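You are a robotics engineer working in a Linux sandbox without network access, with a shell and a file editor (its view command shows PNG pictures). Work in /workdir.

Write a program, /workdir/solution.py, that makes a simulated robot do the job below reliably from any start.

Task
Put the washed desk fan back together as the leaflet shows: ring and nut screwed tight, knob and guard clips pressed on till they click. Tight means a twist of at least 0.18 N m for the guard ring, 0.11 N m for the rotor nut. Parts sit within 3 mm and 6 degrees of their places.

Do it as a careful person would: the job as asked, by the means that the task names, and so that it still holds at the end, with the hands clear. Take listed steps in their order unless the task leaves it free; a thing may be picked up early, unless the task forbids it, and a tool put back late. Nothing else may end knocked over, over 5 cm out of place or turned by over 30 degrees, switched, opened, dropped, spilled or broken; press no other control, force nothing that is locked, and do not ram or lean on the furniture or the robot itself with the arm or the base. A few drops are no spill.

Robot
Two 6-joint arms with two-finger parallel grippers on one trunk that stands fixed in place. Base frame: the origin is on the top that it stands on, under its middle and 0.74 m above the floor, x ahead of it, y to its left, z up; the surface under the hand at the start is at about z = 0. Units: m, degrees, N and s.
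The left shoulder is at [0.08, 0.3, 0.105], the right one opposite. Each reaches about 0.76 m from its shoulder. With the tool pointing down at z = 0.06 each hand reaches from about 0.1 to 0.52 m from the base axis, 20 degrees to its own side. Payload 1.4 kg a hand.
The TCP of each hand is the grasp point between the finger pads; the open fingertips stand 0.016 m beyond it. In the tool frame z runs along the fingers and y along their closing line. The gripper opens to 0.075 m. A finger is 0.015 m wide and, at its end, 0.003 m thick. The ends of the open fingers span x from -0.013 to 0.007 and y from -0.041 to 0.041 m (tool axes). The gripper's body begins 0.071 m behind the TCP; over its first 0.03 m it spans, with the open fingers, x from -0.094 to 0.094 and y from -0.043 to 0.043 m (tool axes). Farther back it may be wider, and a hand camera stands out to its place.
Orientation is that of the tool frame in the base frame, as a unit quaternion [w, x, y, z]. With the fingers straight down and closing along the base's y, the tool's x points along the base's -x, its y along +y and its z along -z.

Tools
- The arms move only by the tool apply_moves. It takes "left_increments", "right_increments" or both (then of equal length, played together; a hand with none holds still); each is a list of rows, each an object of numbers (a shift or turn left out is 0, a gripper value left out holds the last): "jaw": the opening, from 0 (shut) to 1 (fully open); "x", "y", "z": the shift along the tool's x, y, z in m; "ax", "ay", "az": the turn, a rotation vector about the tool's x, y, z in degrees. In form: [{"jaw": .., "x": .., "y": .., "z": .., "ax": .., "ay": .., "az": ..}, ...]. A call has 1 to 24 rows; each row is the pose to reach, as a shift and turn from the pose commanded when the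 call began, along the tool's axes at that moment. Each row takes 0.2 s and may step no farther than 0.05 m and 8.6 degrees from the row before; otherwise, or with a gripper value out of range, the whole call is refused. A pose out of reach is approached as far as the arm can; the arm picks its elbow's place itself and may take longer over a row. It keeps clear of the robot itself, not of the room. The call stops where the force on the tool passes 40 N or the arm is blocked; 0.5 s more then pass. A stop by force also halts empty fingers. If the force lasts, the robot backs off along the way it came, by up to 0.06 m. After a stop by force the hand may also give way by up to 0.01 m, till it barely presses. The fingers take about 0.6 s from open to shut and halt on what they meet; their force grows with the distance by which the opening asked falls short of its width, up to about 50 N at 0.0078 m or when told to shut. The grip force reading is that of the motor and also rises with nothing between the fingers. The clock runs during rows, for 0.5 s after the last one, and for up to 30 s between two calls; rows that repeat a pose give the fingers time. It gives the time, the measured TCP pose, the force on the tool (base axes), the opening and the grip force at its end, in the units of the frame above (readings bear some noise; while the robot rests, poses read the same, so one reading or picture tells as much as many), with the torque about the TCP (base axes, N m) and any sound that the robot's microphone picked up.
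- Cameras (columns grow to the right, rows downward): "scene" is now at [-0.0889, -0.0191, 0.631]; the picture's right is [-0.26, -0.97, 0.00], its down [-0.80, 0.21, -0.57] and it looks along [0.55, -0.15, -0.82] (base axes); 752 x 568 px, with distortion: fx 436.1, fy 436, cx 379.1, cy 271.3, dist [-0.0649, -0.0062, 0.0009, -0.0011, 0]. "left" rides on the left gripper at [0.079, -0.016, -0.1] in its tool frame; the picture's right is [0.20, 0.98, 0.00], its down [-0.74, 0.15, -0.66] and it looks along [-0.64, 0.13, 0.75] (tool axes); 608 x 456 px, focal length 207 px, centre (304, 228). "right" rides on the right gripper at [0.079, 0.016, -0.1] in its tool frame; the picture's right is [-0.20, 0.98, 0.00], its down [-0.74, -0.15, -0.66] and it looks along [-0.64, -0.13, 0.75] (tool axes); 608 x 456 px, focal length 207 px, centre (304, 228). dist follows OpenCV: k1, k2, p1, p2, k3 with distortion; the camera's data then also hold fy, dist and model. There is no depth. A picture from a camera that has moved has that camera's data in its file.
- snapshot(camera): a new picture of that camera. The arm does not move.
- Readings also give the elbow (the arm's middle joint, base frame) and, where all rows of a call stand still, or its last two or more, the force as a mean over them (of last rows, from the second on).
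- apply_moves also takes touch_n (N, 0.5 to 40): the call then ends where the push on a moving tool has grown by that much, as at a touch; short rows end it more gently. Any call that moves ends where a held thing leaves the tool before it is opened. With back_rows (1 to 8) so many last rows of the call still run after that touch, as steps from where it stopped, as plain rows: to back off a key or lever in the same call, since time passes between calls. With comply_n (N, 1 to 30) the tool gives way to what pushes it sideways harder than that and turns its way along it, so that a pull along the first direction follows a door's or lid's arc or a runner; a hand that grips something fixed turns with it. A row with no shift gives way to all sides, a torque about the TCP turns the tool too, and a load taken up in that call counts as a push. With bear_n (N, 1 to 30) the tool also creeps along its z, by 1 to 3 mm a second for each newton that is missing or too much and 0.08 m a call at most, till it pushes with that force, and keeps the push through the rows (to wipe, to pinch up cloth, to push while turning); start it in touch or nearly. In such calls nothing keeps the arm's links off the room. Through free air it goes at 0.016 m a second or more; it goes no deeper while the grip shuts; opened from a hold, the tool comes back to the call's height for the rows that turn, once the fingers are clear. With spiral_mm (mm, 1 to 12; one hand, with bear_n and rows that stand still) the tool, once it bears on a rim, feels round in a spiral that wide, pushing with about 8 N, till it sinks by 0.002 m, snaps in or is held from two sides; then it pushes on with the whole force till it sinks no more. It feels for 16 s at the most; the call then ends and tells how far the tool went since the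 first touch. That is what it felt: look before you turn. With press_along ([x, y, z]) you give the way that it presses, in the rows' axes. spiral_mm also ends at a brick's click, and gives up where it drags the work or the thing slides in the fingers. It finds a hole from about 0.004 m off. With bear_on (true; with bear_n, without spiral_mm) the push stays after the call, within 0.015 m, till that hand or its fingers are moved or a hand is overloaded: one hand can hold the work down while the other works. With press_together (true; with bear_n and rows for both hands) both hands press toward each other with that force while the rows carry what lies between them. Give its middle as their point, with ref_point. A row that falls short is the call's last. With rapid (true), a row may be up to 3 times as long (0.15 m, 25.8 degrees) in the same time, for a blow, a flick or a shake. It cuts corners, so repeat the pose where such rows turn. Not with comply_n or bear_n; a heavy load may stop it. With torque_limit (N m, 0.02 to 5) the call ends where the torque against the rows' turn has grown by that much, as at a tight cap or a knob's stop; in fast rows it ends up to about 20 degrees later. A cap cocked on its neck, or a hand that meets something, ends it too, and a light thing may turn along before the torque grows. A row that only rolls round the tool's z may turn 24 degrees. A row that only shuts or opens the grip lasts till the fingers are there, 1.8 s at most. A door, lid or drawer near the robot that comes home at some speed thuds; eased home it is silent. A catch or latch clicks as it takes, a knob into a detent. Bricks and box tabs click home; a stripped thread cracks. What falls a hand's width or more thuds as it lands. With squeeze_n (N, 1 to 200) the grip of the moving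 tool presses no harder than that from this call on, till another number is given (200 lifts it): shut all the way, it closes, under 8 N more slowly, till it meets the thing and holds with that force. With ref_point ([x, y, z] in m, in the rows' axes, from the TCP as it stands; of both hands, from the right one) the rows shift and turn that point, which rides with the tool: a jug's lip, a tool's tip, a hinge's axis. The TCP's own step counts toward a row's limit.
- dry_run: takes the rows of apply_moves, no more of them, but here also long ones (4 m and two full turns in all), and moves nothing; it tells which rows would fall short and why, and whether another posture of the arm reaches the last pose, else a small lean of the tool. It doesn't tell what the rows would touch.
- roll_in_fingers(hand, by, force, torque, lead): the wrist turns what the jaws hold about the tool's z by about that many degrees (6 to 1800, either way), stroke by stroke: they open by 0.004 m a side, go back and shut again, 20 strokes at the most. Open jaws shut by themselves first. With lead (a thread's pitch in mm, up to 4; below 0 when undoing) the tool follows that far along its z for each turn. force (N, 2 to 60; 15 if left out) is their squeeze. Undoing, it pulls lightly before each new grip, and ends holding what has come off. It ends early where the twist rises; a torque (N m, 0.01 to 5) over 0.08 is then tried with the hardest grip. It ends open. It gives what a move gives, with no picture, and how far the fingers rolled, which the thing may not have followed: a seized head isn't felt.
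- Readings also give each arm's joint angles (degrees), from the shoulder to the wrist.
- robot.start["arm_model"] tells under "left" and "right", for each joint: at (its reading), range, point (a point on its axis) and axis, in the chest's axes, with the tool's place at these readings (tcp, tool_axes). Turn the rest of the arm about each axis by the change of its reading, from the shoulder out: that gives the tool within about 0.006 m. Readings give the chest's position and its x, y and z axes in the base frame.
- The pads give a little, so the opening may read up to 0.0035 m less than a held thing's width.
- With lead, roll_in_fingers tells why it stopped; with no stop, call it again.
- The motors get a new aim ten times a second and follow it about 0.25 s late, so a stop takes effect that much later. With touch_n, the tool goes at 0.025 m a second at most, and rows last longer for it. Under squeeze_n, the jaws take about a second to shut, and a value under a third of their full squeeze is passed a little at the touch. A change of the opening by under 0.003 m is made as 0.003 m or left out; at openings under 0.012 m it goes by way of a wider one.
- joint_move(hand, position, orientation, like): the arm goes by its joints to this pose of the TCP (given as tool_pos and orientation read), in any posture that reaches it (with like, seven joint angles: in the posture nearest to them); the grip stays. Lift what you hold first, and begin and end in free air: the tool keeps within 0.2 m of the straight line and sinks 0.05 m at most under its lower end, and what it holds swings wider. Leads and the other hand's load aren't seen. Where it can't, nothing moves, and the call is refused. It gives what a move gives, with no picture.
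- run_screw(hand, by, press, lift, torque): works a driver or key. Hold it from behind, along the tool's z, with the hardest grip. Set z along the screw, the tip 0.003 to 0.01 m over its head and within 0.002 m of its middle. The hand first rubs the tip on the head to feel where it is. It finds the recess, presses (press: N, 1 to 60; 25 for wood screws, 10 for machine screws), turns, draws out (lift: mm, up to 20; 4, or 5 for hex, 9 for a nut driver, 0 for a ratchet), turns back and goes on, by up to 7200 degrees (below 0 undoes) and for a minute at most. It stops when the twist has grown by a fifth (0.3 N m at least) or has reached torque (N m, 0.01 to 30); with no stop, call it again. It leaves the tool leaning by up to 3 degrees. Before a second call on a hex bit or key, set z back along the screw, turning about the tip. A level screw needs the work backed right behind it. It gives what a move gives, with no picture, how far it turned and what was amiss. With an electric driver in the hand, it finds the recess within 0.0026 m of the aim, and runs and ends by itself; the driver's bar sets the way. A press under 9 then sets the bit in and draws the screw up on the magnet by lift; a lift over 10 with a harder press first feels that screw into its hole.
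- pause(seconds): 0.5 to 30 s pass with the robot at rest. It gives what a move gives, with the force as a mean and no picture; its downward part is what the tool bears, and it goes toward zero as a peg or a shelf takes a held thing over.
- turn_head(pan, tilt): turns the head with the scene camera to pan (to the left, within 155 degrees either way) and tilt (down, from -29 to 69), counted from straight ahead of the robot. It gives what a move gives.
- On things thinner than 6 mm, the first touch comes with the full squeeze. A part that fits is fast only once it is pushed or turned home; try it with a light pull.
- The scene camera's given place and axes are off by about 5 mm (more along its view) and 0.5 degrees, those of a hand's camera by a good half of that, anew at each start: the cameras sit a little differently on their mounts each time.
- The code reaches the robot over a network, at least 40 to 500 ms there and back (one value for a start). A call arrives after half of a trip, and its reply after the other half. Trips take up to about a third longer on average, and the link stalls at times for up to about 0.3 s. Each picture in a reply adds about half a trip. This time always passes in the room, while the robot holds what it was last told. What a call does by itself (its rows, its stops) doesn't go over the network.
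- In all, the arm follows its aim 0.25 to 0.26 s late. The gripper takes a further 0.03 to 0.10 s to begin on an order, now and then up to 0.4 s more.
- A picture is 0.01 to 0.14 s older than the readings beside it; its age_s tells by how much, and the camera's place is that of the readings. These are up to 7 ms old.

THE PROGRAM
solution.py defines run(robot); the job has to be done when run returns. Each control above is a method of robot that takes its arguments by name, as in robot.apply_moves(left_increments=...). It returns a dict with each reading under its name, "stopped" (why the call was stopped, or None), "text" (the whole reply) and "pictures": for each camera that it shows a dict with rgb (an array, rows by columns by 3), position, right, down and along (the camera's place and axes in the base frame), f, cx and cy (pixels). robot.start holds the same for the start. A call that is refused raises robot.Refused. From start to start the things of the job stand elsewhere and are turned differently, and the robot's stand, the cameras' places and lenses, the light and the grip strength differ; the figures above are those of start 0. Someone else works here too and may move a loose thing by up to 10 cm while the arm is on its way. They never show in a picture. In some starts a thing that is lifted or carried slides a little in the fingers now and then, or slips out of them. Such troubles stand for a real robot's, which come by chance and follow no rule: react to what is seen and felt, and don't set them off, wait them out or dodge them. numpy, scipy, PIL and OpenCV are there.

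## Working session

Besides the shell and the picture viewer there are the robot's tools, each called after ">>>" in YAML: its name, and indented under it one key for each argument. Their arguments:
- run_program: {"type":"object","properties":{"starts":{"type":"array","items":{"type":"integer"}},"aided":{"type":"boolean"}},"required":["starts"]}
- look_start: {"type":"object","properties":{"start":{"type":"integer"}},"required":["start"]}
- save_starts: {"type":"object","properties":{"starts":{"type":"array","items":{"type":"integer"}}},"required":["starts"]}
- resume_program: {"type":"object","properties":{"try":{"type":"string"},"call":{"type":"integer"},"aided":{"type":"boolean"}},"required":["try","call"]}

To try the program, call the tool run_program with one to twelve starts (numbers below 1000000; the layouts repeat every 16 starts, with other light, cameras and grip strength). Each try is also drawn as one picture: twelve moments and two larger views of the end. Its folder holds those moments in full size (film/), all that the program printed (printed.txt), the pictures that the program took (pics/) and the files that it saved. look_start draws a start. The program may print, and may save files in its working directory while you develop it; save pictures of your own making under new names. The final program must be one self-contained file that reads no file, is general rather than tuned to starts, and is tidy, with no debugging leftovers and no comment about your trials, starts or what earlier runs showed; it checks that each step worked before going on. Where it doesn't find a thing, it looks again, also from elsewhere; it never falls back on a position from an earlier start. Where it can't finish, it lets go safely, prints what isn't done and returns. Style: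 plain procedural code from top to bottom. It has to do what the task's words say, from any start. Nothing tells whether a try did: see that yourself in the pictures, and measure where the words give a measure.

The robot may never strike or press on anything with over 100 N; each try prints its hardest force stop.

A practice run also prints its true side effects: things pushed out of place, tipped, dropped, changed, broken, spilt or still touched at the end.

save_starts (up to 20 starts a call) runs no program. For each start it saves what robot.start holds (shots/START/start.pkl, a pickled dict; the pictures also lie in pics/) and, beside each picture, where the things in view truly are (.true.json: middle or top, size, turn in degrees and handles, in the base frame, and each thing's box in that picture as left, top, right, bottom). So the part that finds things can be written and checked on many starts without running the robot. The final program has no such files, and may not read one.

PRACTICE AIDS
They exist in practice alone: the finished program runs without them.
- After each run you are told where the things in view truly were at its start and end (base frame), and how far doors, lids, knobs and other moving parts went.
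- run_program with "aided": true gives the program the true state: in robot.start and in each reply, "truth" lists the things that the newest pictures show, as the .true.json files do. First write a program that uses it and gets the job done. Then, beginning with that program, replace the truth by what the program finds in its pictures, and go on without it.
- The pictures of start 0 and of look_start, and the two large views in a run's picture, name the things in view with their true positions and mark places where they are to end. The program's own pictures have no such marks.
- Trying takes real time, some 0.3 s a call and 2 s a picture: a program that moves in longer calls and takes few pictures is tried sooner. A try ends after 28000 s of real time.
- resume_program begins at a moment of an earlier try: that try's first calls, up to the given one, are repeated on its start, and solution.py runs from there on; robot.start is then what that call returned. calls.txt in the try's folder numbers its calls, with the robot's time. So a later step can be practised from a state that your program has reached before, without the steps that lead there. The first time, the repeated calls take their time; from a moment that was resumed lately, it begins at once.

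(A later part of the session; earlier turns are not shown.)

```bash
cd /workdir; cat src/h_handling.py
```

```text
# -------------------------------------------------------------- close looks

def height_of(item):
    return item['shape']['posts'][:, 3].max()


def middle_of(item):
    return apply(item['pose'], UP * height_of(item) / 2)


def close_views(hand, point, distance):
    """Up to three views of a point from near by, from different sides."""
    views, side = [], bearing(hand, point)
    for turns in ((-0.8, -1.2, -0.5), (0.8, 1.2, 0.5), (0.,)):
        choices = [posture(hand, point, side + turn, 0.3, (0.2 * distance + aside, 0, distance + farther))
                   for farther in (0, 0.04) for turn in turns for aside in (-0.012, 0.03)]
        if travel(hand, next((q for q in choices if roomy(hand, q)), None)):
            views.append(look(hand))
    return views


def resting_poses(item):
    """How a small part may rest where it is: upright, on its head, or on its side in any direction."""
    half, radius = height_of(item) / 2, item['shape']['posts'][0, 2]
    x, y, _ = middle_of(item)
    turns = [(0, 0, half), (math.pi, 0, half)] + [(math.pi / 2, k * math.pi / 4, radius) for k in range(8)]
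    return [upright((x, y, floor_height((x, y)) + z), yaw) @ pose(rotation=rot([0, lean, 0])) @ pose(-half * UP)
            for lean, yaw, z in turns]


def hole_below(views, item):
    """Above zero where the ends that are seen agree with a dark hole in the part's underside, below where not."""
    evidence = 0.
    for view in views:
        grey = view['rgb'].astype(np.float32).mean(2)
        for z, sign in ((0, -1), (height_of(item) / MM, 1)):
            sight = apply(inv(item['pose']), view['pose'][:3, 3])
            facing = sign * sight[2] / norm(sight)
            middle, face = (sample(grey, project(view, apply(item['pose'], dots(r, z, 12)))[None]) for r in (1.2, 5.2))
            if facing > 0.3:
                evidence += sign * facing * (np.percentile(middle, 25) / np.median(face) - 0.75)
    return evidence


def examine(hand, item):
    """Looks at a part from near by, to learn its exact pose and which way up it is."""
    large = item['shape']['folds'] > 0
    views = close_views(hand, apply(item['pose'], UP * 0.7 * height_of(item)), 0.12 if large else 0.085)
    need(len(views) > 1, f"cannot look at the {item['kind']}")
    guesses = []
    for place in [item['pose']] if large else resting_poses(item):
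        lean = 0.3 if item['kind'] == 'body' else 2.
        guess = dict(item, pose=place, doubt=np.array([5 * MM, 5 * MM, 2.5 * MM, lean * DEG, lean * DEG, (4 if large else 15) * DEG]))
        guess['frame'] = pose(middle_of(guess))
        fit(views, [search(views, guess, others_of(item))], others_of(item))
        evidence = 0. if large or item['kind'] == 'ring' else np.clip(hole_below(views, guess), -0.15, 0.15)
        guesses.append((guess['fits'] + evidence + 0.05 * (lean_of(place) < 0.5), -len(guesses), guess))
    best = max(guesses)[2]
    item.update(pose=best['pose'], fits=best['fits'])
    if item['fits'] < (0.3 if large else 0.45):
        NOW['mistaken'].append((item['kind'], item['pose'][:3, 3]))
        need(False, f"the {item['kind']} is not where it was seen")
    map_rims(views, item)


def find_fan(views, sways=None):
    """Refines the fan's pose by these views; returns them, refined too."""
    fan = part('body')
    fan['doubt'] = np.array([3 * MM, 3 * MM, 2 * MM, 0.3 * DEG, 0.3 * DEG, 3 * DEG])
    views = fit(views, [search(views, fan, others_of(fan))], others_of(fan), sways=sways)
    need(fan['fits'] > 0.25, 'the fan is not where it was')
    return views


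def watch(hand, sights):
    """Brings this hand's camera to see these points, across the other camera's line of sight."""
    other, camera, point = other_hand(hand), ARM[hand]['camera'], sights.mean(0)
    solids = [(t['pose'], s) for t in others_of(ARM[other]['load']) for s in t['shape']['solids'] if s['radius'] > 0.02]
    solids += [(tool_now(other), s) for s in gripper_solids(finger_gap(other))]
    own = [(np.eye(4), s) for s in gripper_solids(finger_gap(hand))]
    (posts, worker), balls = surroundings(hand), hand_balls(hand, finger_gap(hand))
    room = posts, np.vstack([worker] + [worker - [0, 0, drop, 0] for drop in (0.03, 0.06)])
    first = math.atan2(*(point - apply(tool_now(other), ARM[other]['camera'][:3, 3]))[1::-1])
    draws = np.random.default_rng(0).uniform([-1.3, 0.1, 0.17, -0.8, 0.], [1.3, 0.9, 0.42, 0.8, 1.3], (2500, 5))
    draws[:, 0] += bearing(hand, point)
    costs = 4 * draws[:, 2] - np.abs(np.sin(draws[:, 0] - first)) + 0.7 * np.abs(draws[:, 1] - 0.35) + 0.15 * np.abs(draws[:, 3])
    found = []
    for cost, (azimuth, elevation, distance, aside, tilt) in zip(np.sort(costs), draws[np.argsort(costs)]):
        eye = point - distance * rot(UP * azimuth) @ [math.cos(elevation), 0, -math.sin(elevation)]
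        axes = hand_axes(azimuth + aside, tilt)
        tool = pose(eye - axes @ camera[:3, 3], axes)
        local = apply(inv(tool @ camera), point)
        if (np.any(np.abs(local[:2]) > local[2] * np.array([1., 0.75]))
                or not unhidden(camera[:3, 3], apply(inv(tool), point + 0.02 * BALL[::3]), own, np.zeros(9)).all()
                or clearance(np.c_[apply(tool, balls[:, :3]), balls[:, 3]], *room) < 0.025):
            continue
        q = motor_angles(hand, tool)
        if margin(hand, q) > 3 * DEG and clearance(arm_balls(hand, q, balls), *room) > 0.025:
            found.append((cost - 2 * unhidden(eye, sights, solids, np.zeros(len(sights))).mean(), len(found), q))
        if len(found) == 60:
            break
    return any(travel(hand, q) for _, _, q in sorted(found)[:5])


# ------------------------------------------------------------------- grips

PINCH = np.array([0, 0, 0.010])    # the middle of the fingertips' pads, in the tool frame
GRIPS = {    # how far from the axis the part is taken, how low the fingertips go, its width there, the opening for it
    'body': (0, 110, 26, 50), 'knob': (0, 3.5, 26, 38), 'rear guard': (87.7, 35, 6.5, 24), 'ring': (0, 2.5, 43.4, 56),
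    'rotor': (0, 21.5, 36, 52), 'nut': (0, 3.5, 28, 41), 'front guard': (0, 35.5, 44, 62), 'clip': (0, 3, 14.2, 26)}
HEADINGS = np.arange(0, 360, 10)


def opening_for(item):
    return GRIPS[item['kind']][3] * MM


def pinch_at(point, lowest, heading, tilt):
    """The tool's pose with the pads over this point and the fingertips' lower corners this high above it."""
    axes = hand_axes(heading, tilt)
    return pose(point + UP * (lowest + 6 * MM * (math.cos(tilt) + abs(math.sin(tilt)))) - axes @ PINCH, axes)


def grip_on(kind, heading, tilt):
    """The tool's pose in the part's frame. An off-centre grip closes along the radius."""
    radius, lowest = np.array(GRIPS[kind][:2]) * MM
    return pinch_at(radius * hand_axes(heading, tilt)[:, 1], lowest, heading, tilt)


def heading_of(tool):
    return math.atan2(-tool[0, 1], tool[1, 1])


def room_at(hand, item, place):
    """The surroundings for handling the part at this place, without what it stands on and what goes into it."""
    posts, others = surroundings(hand, [item])
    within = np.linalg.norm(posts[:, :2] - place[:2, 3], axis=1) + posts[:, 2] < GRIPS[item['kind']][2] * MM / 2 + MM
    return posts[~within & (posts[:, 3] > place[2, 3] + 4.5 * MM)], others


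def ease(hand, item, tool, lift, room):
    """How easily the hand works at this pose and above it: 1 at best; below zero, not at all."""
    aside = abs(wrap(heading_of(tool) - bearing(hand, tool[:3, 3])))
    low = motor_angles(hand, tool) if aside < 105 * DEG else None
    high = motor_angles(hand, raised(tool, lift), low) if margin(hand, low) > 2 * DEG else None
    if margin(hand, high) < 2 * DEG:
        return -1.
    free = min(clearance(arm_balls(hand, q, hand_balls(hand, opening_for(item))), *room, floor=-1.) for q in (low, high))
    return min(free / 0.012, margin(hand, low) / (10 * DEG), margin(hand, high) / (6 * DEG), 1.) * (1 - 0.07 * aside)


def off_rims(hand, item, tool):
    """Shifts a grip a little if that keeps the closing fingers off a tray's rim. Returns how well, 1 at best, and the pose."""
    balls = np.vstack([hand_balls(hand, opening) for opening in np.linspace(GRIPS[item['kind']][2] * MM, opening_for(item), 3)])
    balls = np.c_[apply(tool, balls[:, :3]), balls[:, 3]]
    balls = balls[balls[:, 2] - balls[:, 3] < RIM + 4 * MM]
    ahead, options = np.cross(tool[:3, 1], UP), []
    for along, up in [(along, up) for up in (0, 2.5, 4.5) for along in (0, 2.5, -2.5)]:
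        shift = (along * ahead + up * UP) * MM
        room = (post_room(balls + [*shift, 0], FLOOR['rims']) - balls[:, 3]).min(initial=1.)
        options.append((min(1., (room + 1.5 * MM) / (4.5 * MM)) * (1 - 0.06 * abs(along) - 0.05 * up), -len(options), shift))
        if options[0][0] >= 1:
            break
    merit, _, shift = max(options)
    return merit, pose(shift) @ tool


def pick_ease(hand, item, tool, room):
    """How easily the part is picked up with the tool about here, and the grip for that."""
    merit = ease(hand, item, tool, 0.04, room)
    free, tool = off_rims(hand, item, tool) if merit > 0 else (merit, tool)
    return min(merit, free), inv(item['pose']) @ tool


def choose(hand, item, goals, lift):
    """The easiest way to take the part to one of the goals: its merit, the grip, and the goal, turned as need be."""
    kind, period = item['kind'], 360 // (item['shape']['folds'] or len(HEADINGS))
    headings = HEADINGS[np.abs(wrap(HEADINGS, 90)) <= 20] if GRIPS[kind][0] else HEADINGS
    rooms = [room_at(hand, item, place) for place in [item['pose'], *goals]]
    best = -1., None, None
    for tilt in sorted(range(-20, 41, 4), key=lambda t: abs(t - 15)):
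        if best[0] > 0.95 - 0.004 * abs(tilt - 15):
            break
        tools = [grip_on(kind, a * DEG, tilt * DEG) for a in headings]
        picks, grips = zip(*[pick_ease(hand, item, item['pose'] @ tool, rooms[0]) for tool in tools])
        picks = np.array(picks)
        for goal, room in zip(goals, rooms[1:]) if picks.max() > 0 else ():
            puts = np.array([ease(hand, item, goal @ tool, lift, room) for tool in tools])
            merits = np.where((headings[:, None] - headings) % period == 0,
                              0.8 * np.minimum(picks[:, None], puts) + 0.1 * (picks[:, None] + puts), -1.)
            i, k = np.unravel_index(merits.argmax(), merits.shape)
            merit = merits[i, k] * (1.1 - 0.4 * reach(hand, goal[:3, 3]) - 0.004 * abs(tilt - 15))
            if min(picks[i], puts[k]) > 0 and merit > best[0]:
                best = merit, grips[i], goal @ upright((0, 0, 0), (headings[k] - headings[i]) * DEG)
    return best


# ---------------------------------------------------------------- handling

def holds(hand, item):
    return -3.8 < finger_gap(hand) / MM - GRIPS[item['kind']][2] < 0.8


def carried(hand):
    """The part in this hand, with its pose brought up to date."""
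    item = ARM[hand]['load']
    need(holds(hand, item), f"the {item['kind']} has left the fingers")
    item['pose'] = tool_now(hand) @ item['grip']
    return item


def rise(hand, height):
    for share in (1., 0.7, 0.4):
        if line(hand, raised(tool_now(hand), share * height)) is not None:
            return glide(hand, raised(tool_now(hand), share * height), learn=False)


def take(hand, item, grip):
    """Looks once more from just above the part, then shuts the fingers on it."""
    kind = item['kind']
    set_jaw(hand, opening_for(item))
    need(travel(hand, motor_angles(hand, raised(item['pose'] @ grip, 0.035))), f'no way to the {kind}')
    seen = item['fits']
    item['doubt'] = np.array([2 * MM, 2 * MM, 0.5 * MM, 0.3 * DEG, 0.3 * DEG, 1 * DEG])
    fit([look(hand)], [item], others_of(item))
    need(item['fits'] > 0.45 * seen, f'the {kind} has been moved')
    tool = item['pose'] @ grip
    need(glide(hand, raised(tool, 0.003)), f'no way down to the {kind}')
    settle(hand, tool, PINCH, 0.8 * MM, 0.8 * MM, tries=5)
    set_jaw(hand, 0.)
    need(holds(hand, item), f'missed the {kind}')
    item.update(home=item['pose'], grip=inv(tool_now(hand)) @ item['pose'])
    item['grip'][1, 3] -= apply(item['grip'] @ grip, PINCH)[1]
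    ARM[hand]['load'] = item


def see_load(hand, views, fan=None, sways=(RIGID, LOOSE)):
    """Finds how the part sits in the fingers, searching more widely where it has slid. The fan is fitted along with it."""
    item, results = carried(hand), []
    hinged = GRIPS[item['kind']][0] > 0
    for wide in (1., 2.5):
        doubt = np.array([2 * MM * wide, 0.4 * MM, 2 * MM * wide, (3 if hinged else 0.5) * DEG, 2.5 * DEG * wide, (2 if hinged else 0.5) * DEG])
        things = [dict(item, frame=tool_now(hand) @ pose(PINCH), doubt=doubt)] + ([dict(fan)] if fan else [])
        rest = others_of(item, fan)
        if wide > 1 or hinged and not fan:
            search(views[:1], things[0], rest + things[1:])
        fit(views, things, rest, spans=(4, 3, 2.2, 1.5, 1, 0.7), sways=sways)
        results.append((things[0]['fits'] - 0.05 * wide, wide, things))
        if things[0]['fits'] > 0.55:
            break
    for old, new in zip((item, fan), max(results)[2]):
        old.update(pose=new['pose'], fits=new['fits'])
    need(item['fits'] > 0.25, f"cannot make out the {item['kind']} in the fingers")
    item['grip'] = inv(tool_now(hand)) @ item['pose']


def pick_up(hand, item, grip):
    take(hand, item, grip)
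    need(rise(hand, 0.04), f"cannot lift the {item['kind']}")
    see_load(hand, [look(hand)])


def let_go(hand):
    item = carried(hand)
    drive(hand, [ARM[hand]['q']] * 2)
    set_jaw(hand, opening_for(item))
    ARM[hand]['load'] = None
    rise(hand, 0.06)


def lowest_point(hand, tool):
    """The height of the lowest point of the load or the fingertips."""
    item = ARM[hand]['load']
    points = np.vstack([apply(item['grip'], s['points']) for s in item['shape']['solids']] + [[(x, 0, 0.016) for x in (-0.007, 0.007)]])
    return apply(tool, points)[:, 2].min()


def put_down(hand, tool):
    """Sets the load on the table, with the tool straight above or below this pose."""
    item = carried(hand)
    tool = raised(tool, floor_height((tool @ item['grip'])[:3, 3]) - lowest_point(hand, tool))
    need(travel(hand, motor_angles(hand, raised(tool, 0.03))) and glide(hand, raised(tool, 0.005)), f"no way to put the {item['kind']} down")
    settle(hand, raised(tool, 0.003), PINCH, 2 * MM, 1 * MM, 2 * DEG, tries=3)
    dip(hand, PINCH, 0.003)
    let_go(hand)


def free_places(item):
    """Points on wood or tray where there is room for the part and the fingers, the roomiest first."""
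    points, radius = GRID[::7, ::7].reshape(-1, 3), np.linalg.norm(item['shape']['edges'][:, 0, :2], axis=1).max()
    posts = np.vstack([posts_of(others_of(item)), FLOOR['heaps']])
    room = (np.linalg.norm(points[:, None, :2] - posts[:, :2], axis=2) - posts[:, 2]).min(1) - radius
    flat = np.maximum(depth_in('wood', points), depth_in('tray', points)) - radius
    inner = (points[:, 0] > 0.15) & (points[:, 0] < FLOOR['back'] - 0.06) & (np.abs(points[:, 1]) < min(FLOOR['side'].values()) - 0.14)
    merit = np.minimum(room - 0.03, 2 * flat - 0.04) * inner
    return [p + UP * floor_height(p) for p in points[np.argsort(-merit)[:(merit > 0).sum()]]]


def turn_over(hand, item):
    """Tips a small part that lies on its side or head toward upright; where it lies awkwardly, lays it in line with the arm."""
    axis, floor = item['pose'][:3, 2], middle_of(item) * [1, 1, 0]
    floor[2] = min(apply(item['pose'], s['points'])[:, 2].min() for s in item['shape']['solids'])
    along = math.atan2(axis[1], axis[0])
    lying = axis[2] > -0.7
    tips = [(-26, 42), (-22, 42), (-18, 42)]
    if lying:
        moves = [(along, a, b) for a, b in tips] + [(along + math.pi, b, a) for a, b in tips]
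        moves += [(along + turn, tilt, min(tilt, 24)) for tilt in (10, 22, 34) for turn in (0, math.pi)]
    else:
        moves = [(bearing(hand, floor) + turn, a, b) for a, b in ((42, -26), (-26, 42)) for turn in (0, 0.6, -0.6, 1.2, -1.2)]
    places = [p for p in free_places(item) if 0.21 < reach(hand, p) < 0.28][:12]
    room = surroundings(hand, [item])
    for heading, first, second in moves:
        merit, grip = pick_ease(hand, item, pinch_at(floor, 2 * MM, heading, first * DEG), room)
        if merit > 0.25:
            for place in places:
                end = pinch_at(place, 3 * MM, bearing(hand, place), second * DEG)
                if ease(hand, item, end, 0.03, room) > 0.25:
                    pick_up(hand, item, grip)
                    put_down(hand, end)
                    item['pose'] = upright(place)
                    return
    need(False, f"cannot turn the {item['kind']} over")


def hand_across(hand, item):
    """Moves a part to where both hands get at it easily."""
    places = free_places(item)
    shared = sorted(places, key=lambda p: max(reach(h, p) for h in HANDS))
    for place in shared[:24:4] + [p for p in places if 0.2 < reach(hand, p) < 0.26][:2]:
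        merit, grip, goal = choose(hand, item, [upright(place)], 0.03)
        if merit > 0.1:
            pick_up(hand, item, grip)
            put_down(hand, goal @ inv(item['grip']))
            item['pose'] = goal
            return
    need(False, f"cannot get at the {item['kind']}")


def fetch(kind, goals, lift):
    """Picks up a part of this kind so that it can go to one of the goals. Returns the hand and that goal."""
    loose = [t for t in WORLD if t['kind'] == kind]
    need(loose, f'no {kind} is found')
    item = min(loose, key=lambda t: min(reach(h, t['pose'][:3, 3]) for h in HANDS) - 0.5 * t['merit'])
    for _ in range(6):
        near = min(HANDS, key=lambda h: reach(h, item['pose'][:3, 3]))
        need(park(other_hand(near)), 'the other arm is in the way')
        examine(near, item)
        if lean_of(item['pose']) > 0.5:
            turn_over(near, item)
            continue
        hand, (merit, grip, goal) = near, choose(near, item, goals, lift)
        if merit < 0.3 and park(near):
            hand, (merit, grip, goal) = max([(hand, (merit, grip, goal)), (other_hand(near), choose(other_hand(near), item, goals, lift))],
                                            key=lambda plan: plan[1][0])
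        if merit > 0.05:
            pick_up(hand, item, grip)
            return hand, goal
        hand_across(near, item)
    need(False, f'cannot get a good grip on the {kind}')
```

```bash
cd /workdir; cat src/i_assembly.py src/j_main.py; cat dev/hooks.py dev/devlib.py
```

```text
# ---------------------------------------------------------------- assembly

SEATS = {    # above the table: where the part ends, where it rests when just put on, the tops of what it passes over
    'knob': (22, 22, [32]), 'rear guard': (105, 105, [168, 121, 108.7]), 'ring': (109, 115, [168, 121]),
    'rotor': (126, 126, [168]), 'nut': (156, 164, [168]), 'front guard': (153, 153, [167]), 'clip': (157, 157, [167])}
THREADS = {'ring': (3 * MM, 0.18), 'nut': (1.25 * MM, 0.11)}    # the pitch, and the twist that counts as tight
FIRM = 0.5    # how much twist beyond that, summed over the last steps, cannot come from the joints' friction
TAPS = np.array([(-0.6, 0), (-2, 0), (1, 0), (-0.6, 1.6), (-0.6, -1.6), (-3.2, 0), (2.2, 0), (-0.6, 3), (-0.6, -3)]) * MM


def work_spot(fan):
    """A pose of the body on bare wood, clear of the loose parts and within easy reach of both hands."""
    posts = posts_of(others_of(fan))[1:]
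    outline, best = at_height(base_outline(0)[::4], 0), (math.inf, fan['pose'])
    spots = [upright((x, y, 0), yaw_of(fan['pose']) + turn * DEG)
             for x in np.arange(0.22, 0.33, 0.01) for y in np.arange(-0.2, 0.2, 0.01) for turn in range(-90, 91, 10)]
    for spot in [fan['pose']] + spots:
        base = apply(spot, outline)
        beside = (np.linalg.norm(base[:, None, :2] - posts[:, :2], axis=2) - posts[:, 2]).min(initial=1.)
        under = (np.linalg.norm(spot[:2, 3] - posts[:, :2], axis=1) - posts[:, 2]).min(initial=1.)
        cost = (max(reach(hand, spot[:3, 3]) for hand in HANDS) + 0.8 * max(0., 0.26 - spot[0, 3])
                + 20 * max(0., 0.014 - depth_in('wood', base).min()) + 5 * max(0., 0.035 - beside) + 1.5 * max(0., 0.16 - under)
                + 5 * max(0., 0.1 - np.linalg.norm(base[:, :2], axis=1).min())
                + 0.025 * abs(wrap(yaw_of(spot) - yaw_of(fan['pose']))) + 0.02 * (spot is not fan['pose']))
        best = min(best, (cost, spot), key=lambda pair: pair[0])
    return best[1]


def place_body(kind):
    """Carries the body by its collar, just above the table, to where both hands reach all of the fan."""
    fan = part(kind)
    need(fan is not None, 'the body is not found')
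    hand = min(HANDS, key=lambda h: reach(h, fan['pose'][:3, 3]))
    examine(hand, fan)
    fan['pose'] = upright(fan['pose'][:3, 3] * [1, 1, 0], yaw_of(fan['pose']))
    spot = work_spot(fan)
    if spot is fan['pose']:
        return
    merit, grip, _ = choose(hand, fan, [spot], 0.035)
    need(merit > 0, 'the body is out of reach')
    take(hand, fan, grip)
    weight = np.array([0, 0, 8., 0, 0, 0])
    for goal, stride in ((raised(tool_now(hand), 0.032), 0.008), (raised(spot @ grip, 0.032), 0.012), (raised(spot @ grip, -0.002), 0.005)):
        corners = line(hand, goal)
        need(corners is not None, 'no way for the body')
        path = paced(hand, corners, stride)
        shares = np.minimum(1, np.linspace(3, 0, len(path))) if stride == 0.005 else np.ones(len(path))
        need(drive(hand, path, [share * weight for share in shares]), 'the body met something')
        carried(hand)
    let_go(hand)
    fan['pose'] = upright(fan['pose'][:3, 3] * [1, 1, 0], yaw_of(fan['pose']))
    examine(hand, fan)


def seats_for(kind):
    """The free places for this kind of part, in the body's frame."""
    height = SEATS[kind][0] * MM
    turn = upright((0, 0, 0), sum(yaw_of(t['seat']) for t in FITTED if t['kind'] == 'rear guard'))
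    if kind == 'clip':
        seats = [turn @ pose((*pin * MM, height)) for pin in PINS]
        return [s for s in seats if all(norm(s[:3, 3] - t['seat'][:3, 3]) > 0.02 for t in FITTED)]
    return [pose((*KNOB_PIN * MM, height))] if kind == 'knob' else [turn @ pose(UP * height)]


def at_level(place, height):
    return raised(place, height - place[2, 3])


def measure(hand, eyes):
    """The held part's pose in the body's frame, as these cameras see it."""
    fan = part('body')
    fan['doubt'] = np.array([3 * MM, 3 * MM, 2 * MM, 0.3 * DEG, 0.3 * DEG, 1 * DEG])
    see_load(hand, [look(eye) for eye in eyes], fan)
    need(fan['fits'] > 0.25, 'the fan is not where it was')
    return inv(fan['pose']) @ ARM[hand]['load']['pose']


def tool_for(hand, place):
    """The tool's pose that has the held part at this place in the body's frame; a round part keeps its turn."""
    item, goal = carried(hand), part('body')['pose'] @ place
    step = gap(item['pose'], goal)
    if not item['shape']['folds']:
        step[3:] = np.cross(item['pose'][:3, 2], goal[:3, 2])
    return nudged(item['pose'], step) @ inv(item['grip'])


def line_up(hand, eyes, place, across):
    """Brings the held part, by sight, to where a dip of 5 mm takes it to this place in the body's frame."""
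    item = ARM[hand]['load']
    turn = (0.6 if 'guard' in item['kind'] else 1.5) * DEG
    for count in range(5):
        now, origin = measure(hand, eyes), item['grip'][:3, 3]
        above = now[2, 3] - place[2, 3]
        miss = (part('body')['pose'] @ now)[:3, 3] + above * dip_way(hand, origin)[0] - (part('body')['pose'] @ place)[:3, 3]
        tool = tool_for(hand, place)
        askew = norm(gap(tool_now(hand), tool)[3:])
        if 1.5 * MM < above < 8 * MM and norm(miss[:2]) < across * (1 + 0.3 * count) and askew < turn + 1.2 * DEG:
            break
        if above > 0.012 or norm(miss[:2]) > 0.008:
            need(glide(hand, raised(tool, 0.007)), f"cannot bring the {item['kind']} over its place")
        settle(hand, tool, origin, 0.6 * across, 2 * MM, turn, hover=0.005, tries=4)


def press(hand, first, last):
    """Pushes the held part down along its axis, with a force that goes from the first value to the last."""
    lever = carried(hand)['pose'][:3, 3] - tool_now(hand)[:3, 3]
    pushes = [force * np.concatenate([-UP, np.cross(lever, -UP)]) for force in (*np.linspace(first, last, 3)[1:], last)]
    return drive(hand, [ARM[hand]['q']] * 3, pushes)


def insert(hand, seat):
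    """Takes the held part over its place and down, with the other hand's camera watching from the side."""
    item, fan = carried(hand), part('body')
    kind = item['kind']
    rest, gates = SEATS[kind][1] * MM, np.array(SEATS[kind][2]) * MM
    over = fan['pose'] @ at_level(seat, gates[0] + 0.016)
    need(travel(hand, motor_angles(hand, over @ inv(item['grip']))), f'no way over the place of the {kind}')
    carried(hand)
    radius = min(GRIPS[kind][2] / 2, 14) if kind != 'front guard' else 90
    sights = apply(fan['pose'] @ at_level(seat, gates[-1]), np.vstack([dots(radius, 0, 4), dots(radius, 18, 6)]))
    eyes = [hand, other_hand(hand) if watch(other_hand(hand), sights) else 'scene']
    for gate in gates[:-1]:
        line_up(hand, eyes, at_level(seat, gate), 2.5 * MM if gate == gates[0] else 1 * MM)
    for tap in TAPS:
        aside = rot(UP * (heading_of(tool_now(hand)) - yaw_of(fan['pose'])))[:, :2] @ (tap * (kind != 'rear guard' or 0.4))
        line_up(hand, eyes, pose(aside) @ at_level(seat, gates[-1]), 0.8 * MM)
        hover = ARM[hand]['q']
        dip(hand, item['grip'][:3, 3], carried(hand)['pose'][2, 3] - fan['pose'][2, 3] - gates[-1] + 0.008)
        now = measure(hand, eyes)
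        if now[2, 3] > gates[-1] - 2 * MM and norm((now - seat)[:2, 3]) < 2 * MM:
            press(hand, 3, 8)
            now = measure(hand, eyes)
        if now[2, 3] < gates[-1] - 2 * MM:
            break
        drive(hand, paced(hand, [ARM[hand]['q'], hover], 0.005))
    need(now[2, 3] < gates[-1] - 2 * MM, f'the {kind} does not go on')
    if now[2, 3] > rest + 2.5 * MM:
        glide(hand, tool_for(hand, at_level(seat, rest - 0.002)), 0.006, learn=False)
    return eyes


def press_home(hand):
    """Presses harder and harder till the part clicks."""
    force = 3
    while not any(sound in NOW['heard'] for sound in ('snap', 'click')):
        need(force < 34 and press(hand, force, force + 3), f"the {ARM[hand]['load']['kind']} does not click")
        force += 3
    press(hand, force, 0)
    return True


def sits(views, item):
    """Tells whether a part is seen level on its seat, and notes how it is turned."""
    fan = part('body')
    item['pose'] = fan['pose'] @ item['seat']
    views = find_fan(views, [RIGID, LOOSE])
    item['pose'] = fan['pose'] @ item['seat']
    item['doubt'] = np.array([0.7 * MM, 0.7 * MM, 2.5 * MM, 1.5 * DEG, 1.5 * DEG, 2 * DEG])
    fit(views, [item], others_of(item), sways=[RIGID] * 2)
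    now = inv(fan['pose']) @ item['pose']
    item['seat'] = upright(item['seat'][:3, 3], yaw_of(now if item['kind'] in ('rear guard', 'rotor') else item['seat']))
    return item['fits'] > 0.25 and abs((now - item['seat'])[2, 3]) < 3 * MM and lean_of(now) < 4 * DEG


def widest_stroke(hand, item):
    """The merit of the best stroke with which this hand can turn the part, its angle, its first heading and the tool's tilt."""
    place = part('body')['pose'] @ item['seat']
    room, strokes = room_at(hand, item, place), [(-9., 0., 0., 0.)]
    for tilt in np.radians(range(8, 41, 4)):
        count = 0
        for heading in bearing(hand, place[:3, 3]) + np.radians(range(-65, 66, 5)):
            easy = ease(hand, item, pose(place[:3, 3]) @ grip_on(item['kind'], heading, tilt), 0.045, room) > 0.3
            count = count + 1 if easy else 0
            if count > 4:
                strokes.append(((count - 1) * 5 * DEG - 2 * tilt, (count - 1) * 5 * DEG, heading, tilt))
    return max(strokes)


def swing(hand, tools, **options):
    """Takes the tool through these poses, which lie close together."""
    corners = [ARM[hand]['q']]
    for tool in tools:
        corners.append(motor_angles(hand, tool, corners[-1]))
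        need(margin(hand, corners[-1]) > 0, 'the turn is out of reach')
    return drive(hand, paced(hand, corners, 0.03) if len(tools) > 1 else corners[1:] * 2, **options)


def twist(hand):
    """The torque against a clockwise turn, with the joints' friction in it."""
    return NOW['reply'][hand + '_wrist_torque'][2]


def screw(kind):
    """Screws a part down clockwise, stroke by stroke. Near its seat it creeps on till the twist stays well above tight."""
    fan, item = part('body'), next(t for t in FITTED if t['kind'] == kind)
    pitch, tight = THREADS[kind]
    seat, rest = np.array(SEATS[kind][:2]) * MM
    whole = 2 * math.pi * math.ceil((rest - seat) / pitch - 0.5)
    need(all([park(hand) for hand in HANDS]), 'an arm is in the way')
    (_, stroke, first, tilt), hand = max((widest_stroke(hand, item), hand) for hand in HANDS)
    need(stroke > 0, f'no room to turn the {kind}')

    def grip(heading, turned):
        height = rest - (rest - seat) * min(1., turned / whole) + MM
        return pose(apply(fan['pose'], UP * height)) @ grip_on(kind, heading, tilt)

    def arc(start, end, turned, rate):
        return [grip(h, turned + rate * (start - h)) for h in np.linspace(start, end, 3 + int(abs(end - start) / (8 * DEG)))[1:]]

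    heading = first - stroke / 2
    set_jaw(hand, opening_for(item))
    need(travel(hand, motor_angles(hand, raised(grip(heading, item['turned']), 0.045))), f'no way to the {kind}')
    find_fan([look(hand)], [RIGID])
    need(glide(hand, raised(grip(heading, item['turned']), 0.002)), f'no way down to the {kind}')
    excess, wary = 0., 0.
    while excess < FIRM and item['turned'] < 1.5 * whole + math.pi:
        need(swing(hand, arc(heading, first, item['turned'], 0), learn=True), f'the fingers caught on the {kind}')
        settle(hand, grip(first, item['turned']), PINCH, 1 * MM, 1 * MM, 2 * DEG, tries=2)
        set_jaw(hand, 0.)
        need(holds(hand, item), f'missed the {kind}')
        heading, before = first, item['turned'] + heading_of(tool_now(hand))
        while excess < FIRM and heading > first - stroke + DEG:
            to_go = whole - item['turned']
            creep = item['turned'] < wary or -40 * DEG < to_go < 8 * DEG
            step = 2.5 * DEG if creep else min(heading - first + stroke, to_go - 6 * DEG if to_go > 0 else math.pi)
            tools = arc(heading, heading - step, item['turned'], 1)
            done = swing(hand, tools[-1:]) if creep else swing(hand, tools, torque_limit=0.25)
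            heading -= step if done else wrap(heading - heading_of(tool_now(hand)))
            item['turned'] = before - heading - wrap(heading_of(tool_now(hand)) - heading)
            excess = max(0., excess + twist(hand) - max(0.23, tight + 0.09))
            if excess or not done:
                wary = item['turned'] + 12 * DEG
        drive(hand, [ARM[hand]['q']] * 2)
        set_jaw(hand, opening_for(item))
    rise(hand, 0.06)
    need(excess >= FIRM, f'the {kind} does not get tight')
    item['seat'] = at_level(item['seat'], seat)
    need(sits([look(hand)], item), f'the {kind} is not down on its seat')
    del item['turned']
    fan['shape'] = fan_shape()


def mount(kind):
    """Fetches a part, puts it on the fan and checks it."""
    fan = part('body')
    need(fan is not None, 'the fan is not found')
    fan['pose'] = upright(fan['pose'][:3, 3] * [1, 1, 0], yaw_of(fan['pose']))
    seat, rest, gates = SEATS[kind]
    hand, goal = fetch(kind, [fan['pose'] @ s for s in seats_for(kind)], (gates[0] - seat + 20) * MM)
    item, NOW['heard'] = carried(hand), ''
    item['seat'] = at_level(inv(fan['pose']) @ goal, rest * MM)
    eyes = insert(hand, item['seat'])
    clicked = kind in ('knob', 'clip') and press_home(hand)
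    let_go(hand)
    need(clicked or sits([look(eye) for eye in eyes], item), f'the {kind} does not sit right')
    if kind in THREADS:
        item['turned'] = 0.
    WORLD[:] = others_of(item)
    FITTED.append(item)
    fan['shape'] = fan_shape()


# ---------------------------------------------------------------- start-up

CALIBRATION = [    # bearing inward, radius, height, heading off the bearing, tilt
    (0, .28, .27, 0, 30), (0, .42, .26, 35, 35), (-10, .33, .32, 45, 50), (20, .45, .30, 0, 55),
    (20, .30, .25, -45, 35), (40, .42, .27, -40, 40), (40, .27, .31, -10, 45), (10, .25, .26, 25, 25)]


def swing_to(hand, q):
    drive(hand, paced(hand, [ARM[hand]['q'], q], 0.035), learn=True)


def calibrate_robot():
    """Shows each hand's camera the room from many postures, high above the parts."""
    for hand in HANDS:
        here = tool_now(hand)[:3, 3]
        side = bearing(hand, here)
        swing_to(hand, posture(hand, around(hand, side, min(reach(hand, here), 0.42), 0.25), side, 0.3))
    views = []
    for extra in (0, 7):
        for hand, inward in zip(HANDS, (-DEG, DEG)):
            for angle, radius, height, heading, tilt in CALIBRATION:
                place = around(hand, inward * (angle + extra), radius, height)
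                swing_to(hand, posture(hand, place, inward * (angle + heading + extra), (tilt + extra) * DEG))
                views.append(look(hand))
            swing_to(hand, parked(hand))
        for pan in (35, -35, 0):
            call('turn_head', pan=pan + extra, tilt=58)
            views.append(look('scene'))
        fitting = calibrate(views)
        if all(sum(n > 30 for v, n in zip(views, fitting) if v['name'] == hand) >= 6 for hand in HANDS):
            break
    return [v for v, n in zip(views, fitting) if n > 40]


def level_stand(views):
    """Sets the robot's frame level with the table, by the large parts that stand on it."""
    pairs = []
    for item in filter(None, map(part, ('body', 'rear guard', 'front guard'))):
        centre = raised(item['pose'], 0.03)[:3, 3]
        seeing = [v for v in views if inside(v, project(v, centre), 30) and apply(inv(v['pose']), centre)[2] > 0.05]
        seeing = sorted(seeing, key=lambda v: norm(centre - v['pose'][:3, 3]) / v['f'][0])[:6]
        seen = thing(item['kind'], item['pose'], 6 * MM, 5 * MM, 1.5 * DEG, 4 * DEG)
        fit(seeing, [search(seeing[:3], seen)], sways=[(0.2 * MM, 0.03 * DEG)] * len(seeing))
        if seen['fits'] > 0.3:
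            pairs.append((item, seen['pose']))
    if pairs:
        STAND['pose'] = pose((0, 0, 0), rot(np.cross(np.median([t[:3, 2] for _, t in pairs], 0), UP)))
        STAND['pose'][2, 3] = np.median([item['pose'][2, 3] - (STAND['pose'] @ t)[2, 3] for item, t in pairs])


def start_up(robot):
    NOW.update(robot=robot, heard='', mistaken=[])
    for hand in HANDS:
        set_up_arm(hand, robot.start)
    take_readings(robot.start)
    views = calibrate_robot()
    find_parts([v for k, v in enumerate(views) if k % 2 or v['name'] == 'scene'], 0.6)
    level_stand(views)
    survey()


# --------------------------------------------------------------------- job

STEPS = [(place_body, 'body'), (mount, 'knob'), (mount, 'rear guard'), (mount, 'ring'), (screw, 'ring'), (mount, 'rotor'),
         (mount, 'nut'), (screw, 'nut'), (mount, 'front guard')] + 4 * [(mount, 'clip')]


def empty_hands():
    """Puts back what a hand holds, and takes both hands out of the way."""
    for hand in HANDS:
        item = ARM[hand]['load']
        if item is not None and holds(hand, item):
            rise(hand, 0.07)
            put_down(hand, item['home'] @ inv(item['grip']))
        ARM[hand]['load'] = None
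        if finger_gap(hand) < 0.02 or item is not None:
            set_jaw(hand, max(0.04, finger_gap(hand) + 0.015))
    for hand in HANDS:
        if not park(hand):
            rise(hand, 0.06)
    return all([park(hand) for hand in HANDS])


def attempt(step, *arguments):
    """Does a step; after a setback it clears the hands, looks round and tries again."""
    for count in range(5):
        try:
            if count:
                empty_hands()
                survey()
            step(*arguments)
            NOW['mistaken'] = []
            return True
        except (RuntimeError, NOW['robot'].Refused) as trouble:
            print(f'Setback: {trouble}.')
    return False


def run(robot):
    start_up(robot)
    steps = list(STEPS)
    while steps and attempt(*steps[0]):
        steps.pop(0)
    attempt(empty_hands)
    print('Not done: ' + ', '.join(f'{step.__name__} {kind}' for step, kind in steps) if steps else 'The fan is put together.')
def _shot(v, name): v['i'] = ncall(); SHOTS[ncall()] = slim(v)
hook('look', after=_shot)
hook('fit', after=lambda vs, views, things, others=(), **k: DRAWN.append(([slim(v) for v in vs], [slim_thing(t) for t in things], [slim_thing(t) for t in others])))
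hook('need', before=lambda c, t: c or log('TROUBLE', t))
hook('attempt', before=lambda step, *a: (log('=====', step.__name__, *a), checkpoint(str(a))))
hook('calibrate', after=lambda n, v: log('calibrate', n.astype(int)))
hook('level_stand', after=lambda r, v: log('stand', ps(STAND['pose'])))
hook('find_parts', after=lambda r, *a: log('found', ' '.join('%s %.2f (%.0f %.0f)' % (t['kind'], t.get('merit', 0), *t['pose'][:2, 3] * 1e3) for t in WORLD), 'back %.2f' % FLOOR['back'], {h: round(v, 2) for h, v in FLOOR['side'].items()}))
_ex = lambda hand, item: log('examine', hand, item['kind'], ps(item['pose']), 'f%.2f' % item['fits'], truly(item['kind'], item['pose']), dn())
hook('examine', after=lambda r, *a: _ex(*a), fail=_ex)
hook('find_fan', after=lambda r, *a: log('fan', ps(part('body')['pose']), 'f%.2f' % part('body')['fits'], dn()))
hook('work_spot', after=lambda r, f: log('spot', ps(r)))
def _ch(r, hand, item, goals, lift):
    if r[1] is None: return log('choose', hand, item['kind'], 'none')
    T, G = item['pose'] @ r[1], r[2] @ r[1]
    log('choose', hand, item['kind'], 'merit %.2f tilt %.0f aside %.0f %.0f' % (r[0], math.acos(-T[2, 2]) / DEG, wrap(heading_of(T) - bearing(hand, T[:3, 3])) / DEG, wrap(heading_of(G) - bearing(hand, G[:3, 3])) / DEG), 'pinch', apply(r[1], PINCH) * 1e3)
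hook('choose', after=_ch)
hook('take', after=lambda r, hand, item, grip: log('take', hand, item['kind'], 'f%.2f gap %.1f' % (item['fits'], finger_gap(hand) * 1e3), 'grip err', gap(inv(grip), item['grip'])[:3] * 1e3, dn()),
     fail=lambda hand, item, grip: log('take failed f%.2f gap %.1f' % (item['fits'], finger_gap(hand) * 1e3), dn()))
_G = [None]
def _sl(hand, views, fan=None, **k):
    item = ARM[hand]['load']; g = gap(_G[0], item['grip'])
    log('  load', item['kind'], 'f%.2f' % item['fits'], 'dgrip', np.round(np.r_[g[:3] * 1e3, g[3:] / DEG], 1), *(['rel', ps(inv(fan['pose']) @ item['pose']), 'fan f%.2f' % fan['fits']] if fan else []), dn())
hook('see_load', before=lambda hand, *a, **k: _G.__setitem__(0, ARM[hand]['load']['grip'].copy()), after=lambda r, *a, **k: _sl(*a, **k), fail=_sl)
hook('watch', after=lambda r, hand, s: log('watch', hand, r, 'dist %.0f' % (1e3 * norm(apply(tool_now(hand), ARM[hand]['camera'][:3, 3]) - s.mean(0)))))
hook('travel', after=lambda r, hand, q: r or log('no travel', hand, None if q is None else ps(true_tool(hand, q))))
hook('line_up', before=lambda hand, eyes, place, across: log('line_up', ps(place)))
hook('dip', after=lambda r, hand, p, d: log('  dip %.1f' % (d * 1e3), r, NOW['reply'][hand + '_ft_force']))
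hook('press', after=lambda r, hand, a, b: log('  press', a, b, r, NOW['reply'][hand + '_ft_force'], 'z %.1f' % (tool_now(hand)[2, 3] * 1e3)))
def _in(views, item):
    log('inspect', item['kind'], ps(inv(part('body')['pose']) @ item['pose']), 'f%.2f' % item['fits'], truly(item['kind'], item['pose']), truly('body', item['pose']), dn())
hook('sits', after=lambda r, *a: _in(*a), fail=_in)
hook('widest_stroke', after=lambda r, hand, item: log('stroke', hand, np.degrees(r[1:])))
hook('twist', after=lambda r, hand: _TW.append('%.0f:%.2f' % (heading_of(tool_now(hand)) / DEG, r)))
_TW = []
def _sj(r, hand, opening):
    if _TW: log('  twists', ' '.join(dict.fromkeys(_TW)), 'turned', [round(t['turned'] / DEG) for t in FITTED if 'turned' in t]); _TW.clear()
hook('set_jaw', after=_sj)
hook('turn_over', before=lambda hand, item: log('turn_over', hand, ps(item['pose'])))
hook('hand_across', before=lambda hand, item: log('hand_across', hand, ps(item['pose'])))
hook('put_down', before=lambda hand, tool: log('put_down', hand, ps(tool @ ARM[hand]['load']['grip'])))
hook('map_rims', after=lambda r, v, item: len(FLOOR['rims']) and log('  rim at %.0f' % (1e3 * np.linalg.norm(FLOOR['rims'][:, :2] - item['pose'][:2, 3], axis=1).min())))
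def _cb(r, hand):
    if r['kind'] == 'body': look('scene'); log('  carried', ps(r['pose']), truly('body', r['pose']), [t['foot_top_z'] for t in TRUTH.get('now', []) if t['name'] == 'desk fan body'])
hook('carried', after=_cb)
# development glue: loads src/*.py into one namespace and logs what it does
import glob, pickle, time, os, sys, traceback
_SRC = os.environ.get('FAN_SRC', '/workdir/src')
for _f in sorted(glob.glob(_SRC + '/*.py')):
    exec(compile(open(_f).read(), _f, 'exec'), globals())
np.set_printoptions(precision=2, suppress=True, linewidth=200)
CALLS = [0]; DRAWN = []; SHOTS = {}; TRUTH = {}; OUT = [None]; REPLIES = []
NAMES = {'desk fan body': 'body', 'rear guard': 'rear guard', 'fan rotor': 'rotor', 'front guard': 'front guard', 'speed knob': 'knob', 'guard ring': 'ring', 'rotor nut': 'nut', 'guard clip': 'clip'}
def ncall(): return CALLS[0]
def log(*a):
    if OUT[0]: print('[%d %.0f]' % (ncall(), NOW['reply']['clock'] if 'reply' in NOW else 0), *a, file=OUT[0], flush=True)
def ps(t): return '(%.1f %.1f %.1f | %.1f %.1f %.1f)' % (*t[:3, 3] * 1000, math.asin(np.clip(-t[1, 2], -1, 1)) / DEG, math.asin(np.clip(t[0, 2], -1, 1)) / DEG, yaw_of(t) / DEG) + (' INV' if t[2, 2] < -0.5 else '')
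def true_pose(t):
    y = t['yaw'] * DEG; p = np.array(t['centre']); p[2] = t['foot_top_z'][0]
    if t['name'] == 'desk fan body': y -= math.pi / 2; p[:2] -= 0.034 * np.array([math.cos(y), math.sin(y)])
    return upright(p, y)
def truly(kind, near):
    T = [t for t in TRUTH.get('now', []) if NAMES.get(t['name']) == kind]
    if not T: return ''
    t = min(T, key=lambda t: norm(np.array(t['centre']) - near[:3, 3])); p = true_pose(t)
    return 'T(%.0f %.0f %.0f | tilt %s yaw %.0f)' % (*p[:3, 3] * 1e3, t.get('tilt'), yaw_of(p) / DEG)
class Logged:
    def __init__(s, robot): s._r = robot; s.start = robot.start; s.Refused = robot.Refused
    def __getattr__(s, n):
        def f(**kw):
            try: r = getattr(s._r, n)(**kw)
            except s.Refused as e:
                CALLS[0] += 1; log('REFUSED', n, e); raise
            CALLS[0] += 1
            if 'truth' in r and r.get('pictures'): TRUTH['now'] = r['truth']
            REPLIES.append((CALLS[0], n, {k: v for k, v in r.items() if k not in ('pictures', 'truth', 'text')}))
            odd = [l for l in r['text'].split('\n') if any(k in l.lower() for k in ('heard', 'stopped', 'reach', 'leant', 'left the', 'blocked', 'slid', 'slip'))]
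            if odd or r['stopped']: log('  >>', n, r['stopped'], '|'.join(odd)[:300])
            return r
        return f
def hook(name, before=None, after=None, fail=None):
    f = globals()[name]
    def g(*a, **k):
        if before: before(*a, **k)
        try: r = f(*a, **k)
        except RuntimeError:
            if fail: fail(*a, **k)
            raise
        if after: after(r, *a, **k)
        return r
    globals()[name] = g
def slim(v): return {k: x for k, x in v.items() if isinstance(k, str) and k not in ('smooth', 'marks', 'looks', 'matches', 'maps', 'rgb')}
def slim_thing(t): return {k: t[k] for k in ('kind', 'shape', 'pose', 'fits') if k in t}
def checkpoint(name):
    pickle.dump((ARM, STAND, WORLD, FITTED, FLOOR, {k: v for k, v in NOW.items() if k not in ('robot', 'reply')}, ncall()), open('ck_%d.pkl' % ncall(), 'wb'))
    log('CK', name, 'cpu %.0f' % time.process_time())
def load_state(path):
    a, s, w, fi, fl, n, c = pickle.load(open(path, 'rb'))
    ARM.update(a); STAND.update(s); WORLD[:] = w; FITTED[:] = fi; FLOOR.update(fl); NOW.update(n); CALLS[0] = c
    for t in WORLD + FITTED: t['shape'] = SHAPES[t['kind']]
    if part('body') is not None: part('body')['shape'] = fan_shape()
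def restore(robot, run, c):
    load_state(glob.glob(f'/workdir/runs/{run}*/ck_{c}.pkl')[0])
    NOW['robot'] = robot; NOW['reply'] = robot.start
def save():
    pickle.dump((ARM, STAND, SHOTS, DRAWN, REPLIES), open('shots.pkl', 'wb'))
def dn(): return 'd%d' % (len(DRAWN) - 1)
def instrument():
    exec(open('/workdir/dev/hooks.py').read(), globals())
def dev(robot, body=None):
    OUT[0] = open('log.txt', 'w'); instrument()
    try: (body or _run)(Logged(robot))
    except BaseException:
        log(traceback.format_exc()); print(traceback.format_exc()[-700:])
    finally: save()
_run = run
```

```bash
cd /workdir; cp -r src /workdir/src_036; ls runs | tail -12; for s in 145 146 148; do echo "#### $s"; grep -n -E "=====|TROUBLE|take|twists|inspect|fan \(|>>" runs/036_start$s/log.txt | cut -c1-260 | awk '/=====.*(screw|rotor|nut)/{f=1} f' | head -42; done
```

```text
032_start126
032_start127
033_start115
034_start116
035_start128
035_start131
036_start144
036_start145
036_start146
036_start147
036_start148
036_start149
#### 145
84:[264 424] ===== screw ring
88:[269 442] fan (261.4 -30.8 3.8 | 0.2 1.5 164.1) f0.65 d67
89:[278 465]   twists -11:0.11 turned [129]
90:[287 485]   twists -11:0.04 turned [258]
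91:[294 504]   twists -11:0.07 turned [387]
92:[301 521]   twists -11:0.07 turned [516]
93:[309 539]   twists -11:0.10 turned [645]
94:[330 570]   twists 50:0.08 47:0.14 45:0.09 42:0.15 40:0.16 37:0.15 35:0.16 33:0.24 30:0.20 28:0.29 26:0.32 24:0.25 22:0.35 19:0.45 18:0.57 turned [744]
95:[332 572] fan (252.6 -31.7 2.3 | 0.0 1.5 166.5) f0.28 d68
96:[332 572] inspect ring (-0.3 0.2 110.8 | 0.2 0.1 170.3) f0.22 T(255 -40 109 | tilt 0 yaw -163) T(255 -40 0 | tilt 0 yaw 152) d69
97:[332 572] TROUBLE the ring is not down on its seat
101:[351 611] TROUBLE the fan is not where it was
105:[371 652] TROUBLE the fan is not where it was
109:[391 693] TROUBLE the fan is not where it was
113:[411 734] TROUBLE the fan is not where it was
114:[411 734] ===== empty_hands
#### 146
81:[255 487] ===== screw ring
85:[262 510] fan (244.4 -101.7 0.2 | -0.0 0.4 9.8) f0.71 d56
86:[270 529]   twists -17:0.09 turned [130]
87:[277 547]   twists -18:0.06 turned [260]
88:[286 568]   twists -18:0.09 turned [391]
89:[293 588]   twists -17:0.06 turned [520]
90:[300 605]   twists -17:0.08 turned [650]
91:[320 638]   twists 48:0.05 46:0.10 43:0.07 41:0.14 40:0.20 37:0.15 35:0.33 32:0.34 29:0.13 27:0.36 26:0.48 22:0.32 21:0.50 turned [742]
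92:[322 640] fan (252.5 -95.2 0.0 | -0.0 0.0 5.9) f0.56 d57
93:[322 640] inspect ring (0.1 0.1 109.9 | -0.3 -0.3 -60.5) f0.92 T(256 -94 109 | tilt 0 yaw -147) T(256 -95 0 | tilt 0 yaw -4) d58
94:[322 640] ===== mount rotor
98:[334 665] TROUBLE missed the rotor
99:[334 665] take failed f0.81 gap 32.1 d60
102:[375 752] TROUBLE the rotor is not where it was seen
106:[416 840] TROUBLE the rotor is not where it was seen
110:[457 929] TROUBLE the rotor is not where it was seen
114:[498 1016] TROUBLE the rotor is not where it was seen
116:[498 1016] ===== empty_hands
#### 148
75:[230 380] ===== screw ring
79:[235 398] fan (254.3 148.1 0.7 | -0.1 0.2 -4.4) f0.66 d55
80:[242 414]   twists -102:0.08 turned [128]
81:[249 431]   twists -102:0.09 turned [258]
82:[256 448]   twists -102:0.09 turned [387]
83:[264 466]   twists -102:0.04 turned [516]
84:[272 484]   twists -102:0.03 turned [645]
85:[291 513]   twists -41:0.06 -43:0.03 -46:0.04 -48:0.10 -50:0.13 -52:0.12 -55:0.22 -56:0.39 -59:0.42 -62:0.37 -64:0.38 -67:0.23 -68:0.55 turned [742]
86:[293 515] fan (256.7 140.4 0.6 | -0.1 0.1 -6.9) f0.55 d56
87:[293 515] inspect ring (0.3 0.0 109.2 | -0.0 -0.0 -40.0) f0.67 T(261 142 109 | tilt 0 yaw -85) T(261 142 0 | tilt 0 yaw -20) d57
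88:[293 515] ===== mount rotor
92:[308 547] TROUBLE missed the rotor
93:[308 547] take failed f0.75 gap 32.2 d59
95:[329 587] TROUBLE the rotor is not where it was seen
98:[347 616]   >> apply_moves stopped in row 6 (right hand): the force on the tool passed its limit at 40 N (the readings are from after the stop); the commanded pose is now the measured one stopped in row 6 (right hand): the force on the tool passed its limit
100:[348 621]   >> apply_moves None right hand out of reach, approached as far as the arm can: row 1 (row 1: joint 4 at its end (1 is at the shoulder); short by 0.009 m and 2.0 degrees)
102:[349 622]   >> apply_moves None right hand out of reach, approached as far as the arm can: row 1 (row 1: joint 4 at its end (1 is at the shoulder); short by 0.015 m and 2.0 degrees)
104:[349 623] TROUBLE cannot look at the rotor
107:[367 651]   >> apply_moves stopped in row 7 (right hand): the force on the tool passed its limit at 41 N (the readings are from after the stop); the commanded pose is now the measured one stopped in row 7 (right hand): the force on the tool passed its limi
109:[368 656]   >> apply_moves None right hand out of reach, approached as far as the arm can: row 1 (row 1: joint 4 at its end (1 is at the shoulder); short by 0.005 m and 2.0 degrees)
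111:[370 660] TROUBLE cannot look at the rotor
113:[371 660]   >> apply_moves stopped in row 4 (right hand): the arm was blocked; the commanded pose is now the measured one the right forearm leant on something, up to 10 N|stopped in row 4 (right hand): the arm was blocked; the commanded pose is now the mea
115:[373 664]   >> apply_moves stopped in row 4 (right hand): the arm was blocked (forearm on something outside); the commanded pose is now the measured one the right forearm leant on something, up to 16 N|stopped in row 4 (right hand): the arm was blocked (fo
118:[390 691]   >> apply_moves stopped in row 6 (right hand): the force on the tool passed its limit at 40 N (the readings are from after the stop); the commanded pose is now the measured one stopped in row 6 (right hand): the force on the tool passed its limi
120:[391 696]   >> apply_moves stopped in row 11 (right hand): the arm was blocked (forearm on something outside); the commanded pose is now the measured one the right forearm leant on something, up to 43 N|stopped in row 11 (right hand): the arm was blocked (
122:[392 699]   >> apply_moves stopped in row 4 (right hand): the arm was blocked; the commanded pose is now the measured one the right forearm leant on something, up to 26 N|stopped in row 4 (right hand): the arm was blocked; the commanded pose is now the mea
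124:[392 700] TROUBLE cannot look at the rotor
126:[392 700] ===== empty_hands
128:[393 700]   >> apply_moves stopped in row 4 (right hand): the arm was blocked; the commanded pose is now the measured one the right forearm leant on something, up to 14 N|stopped in row 4 (right hand): the arm was blocked; the commanded pose is now the mea
130:[394 702]   >> apply_moves None the right forearm leant on something, up to 13 N
```

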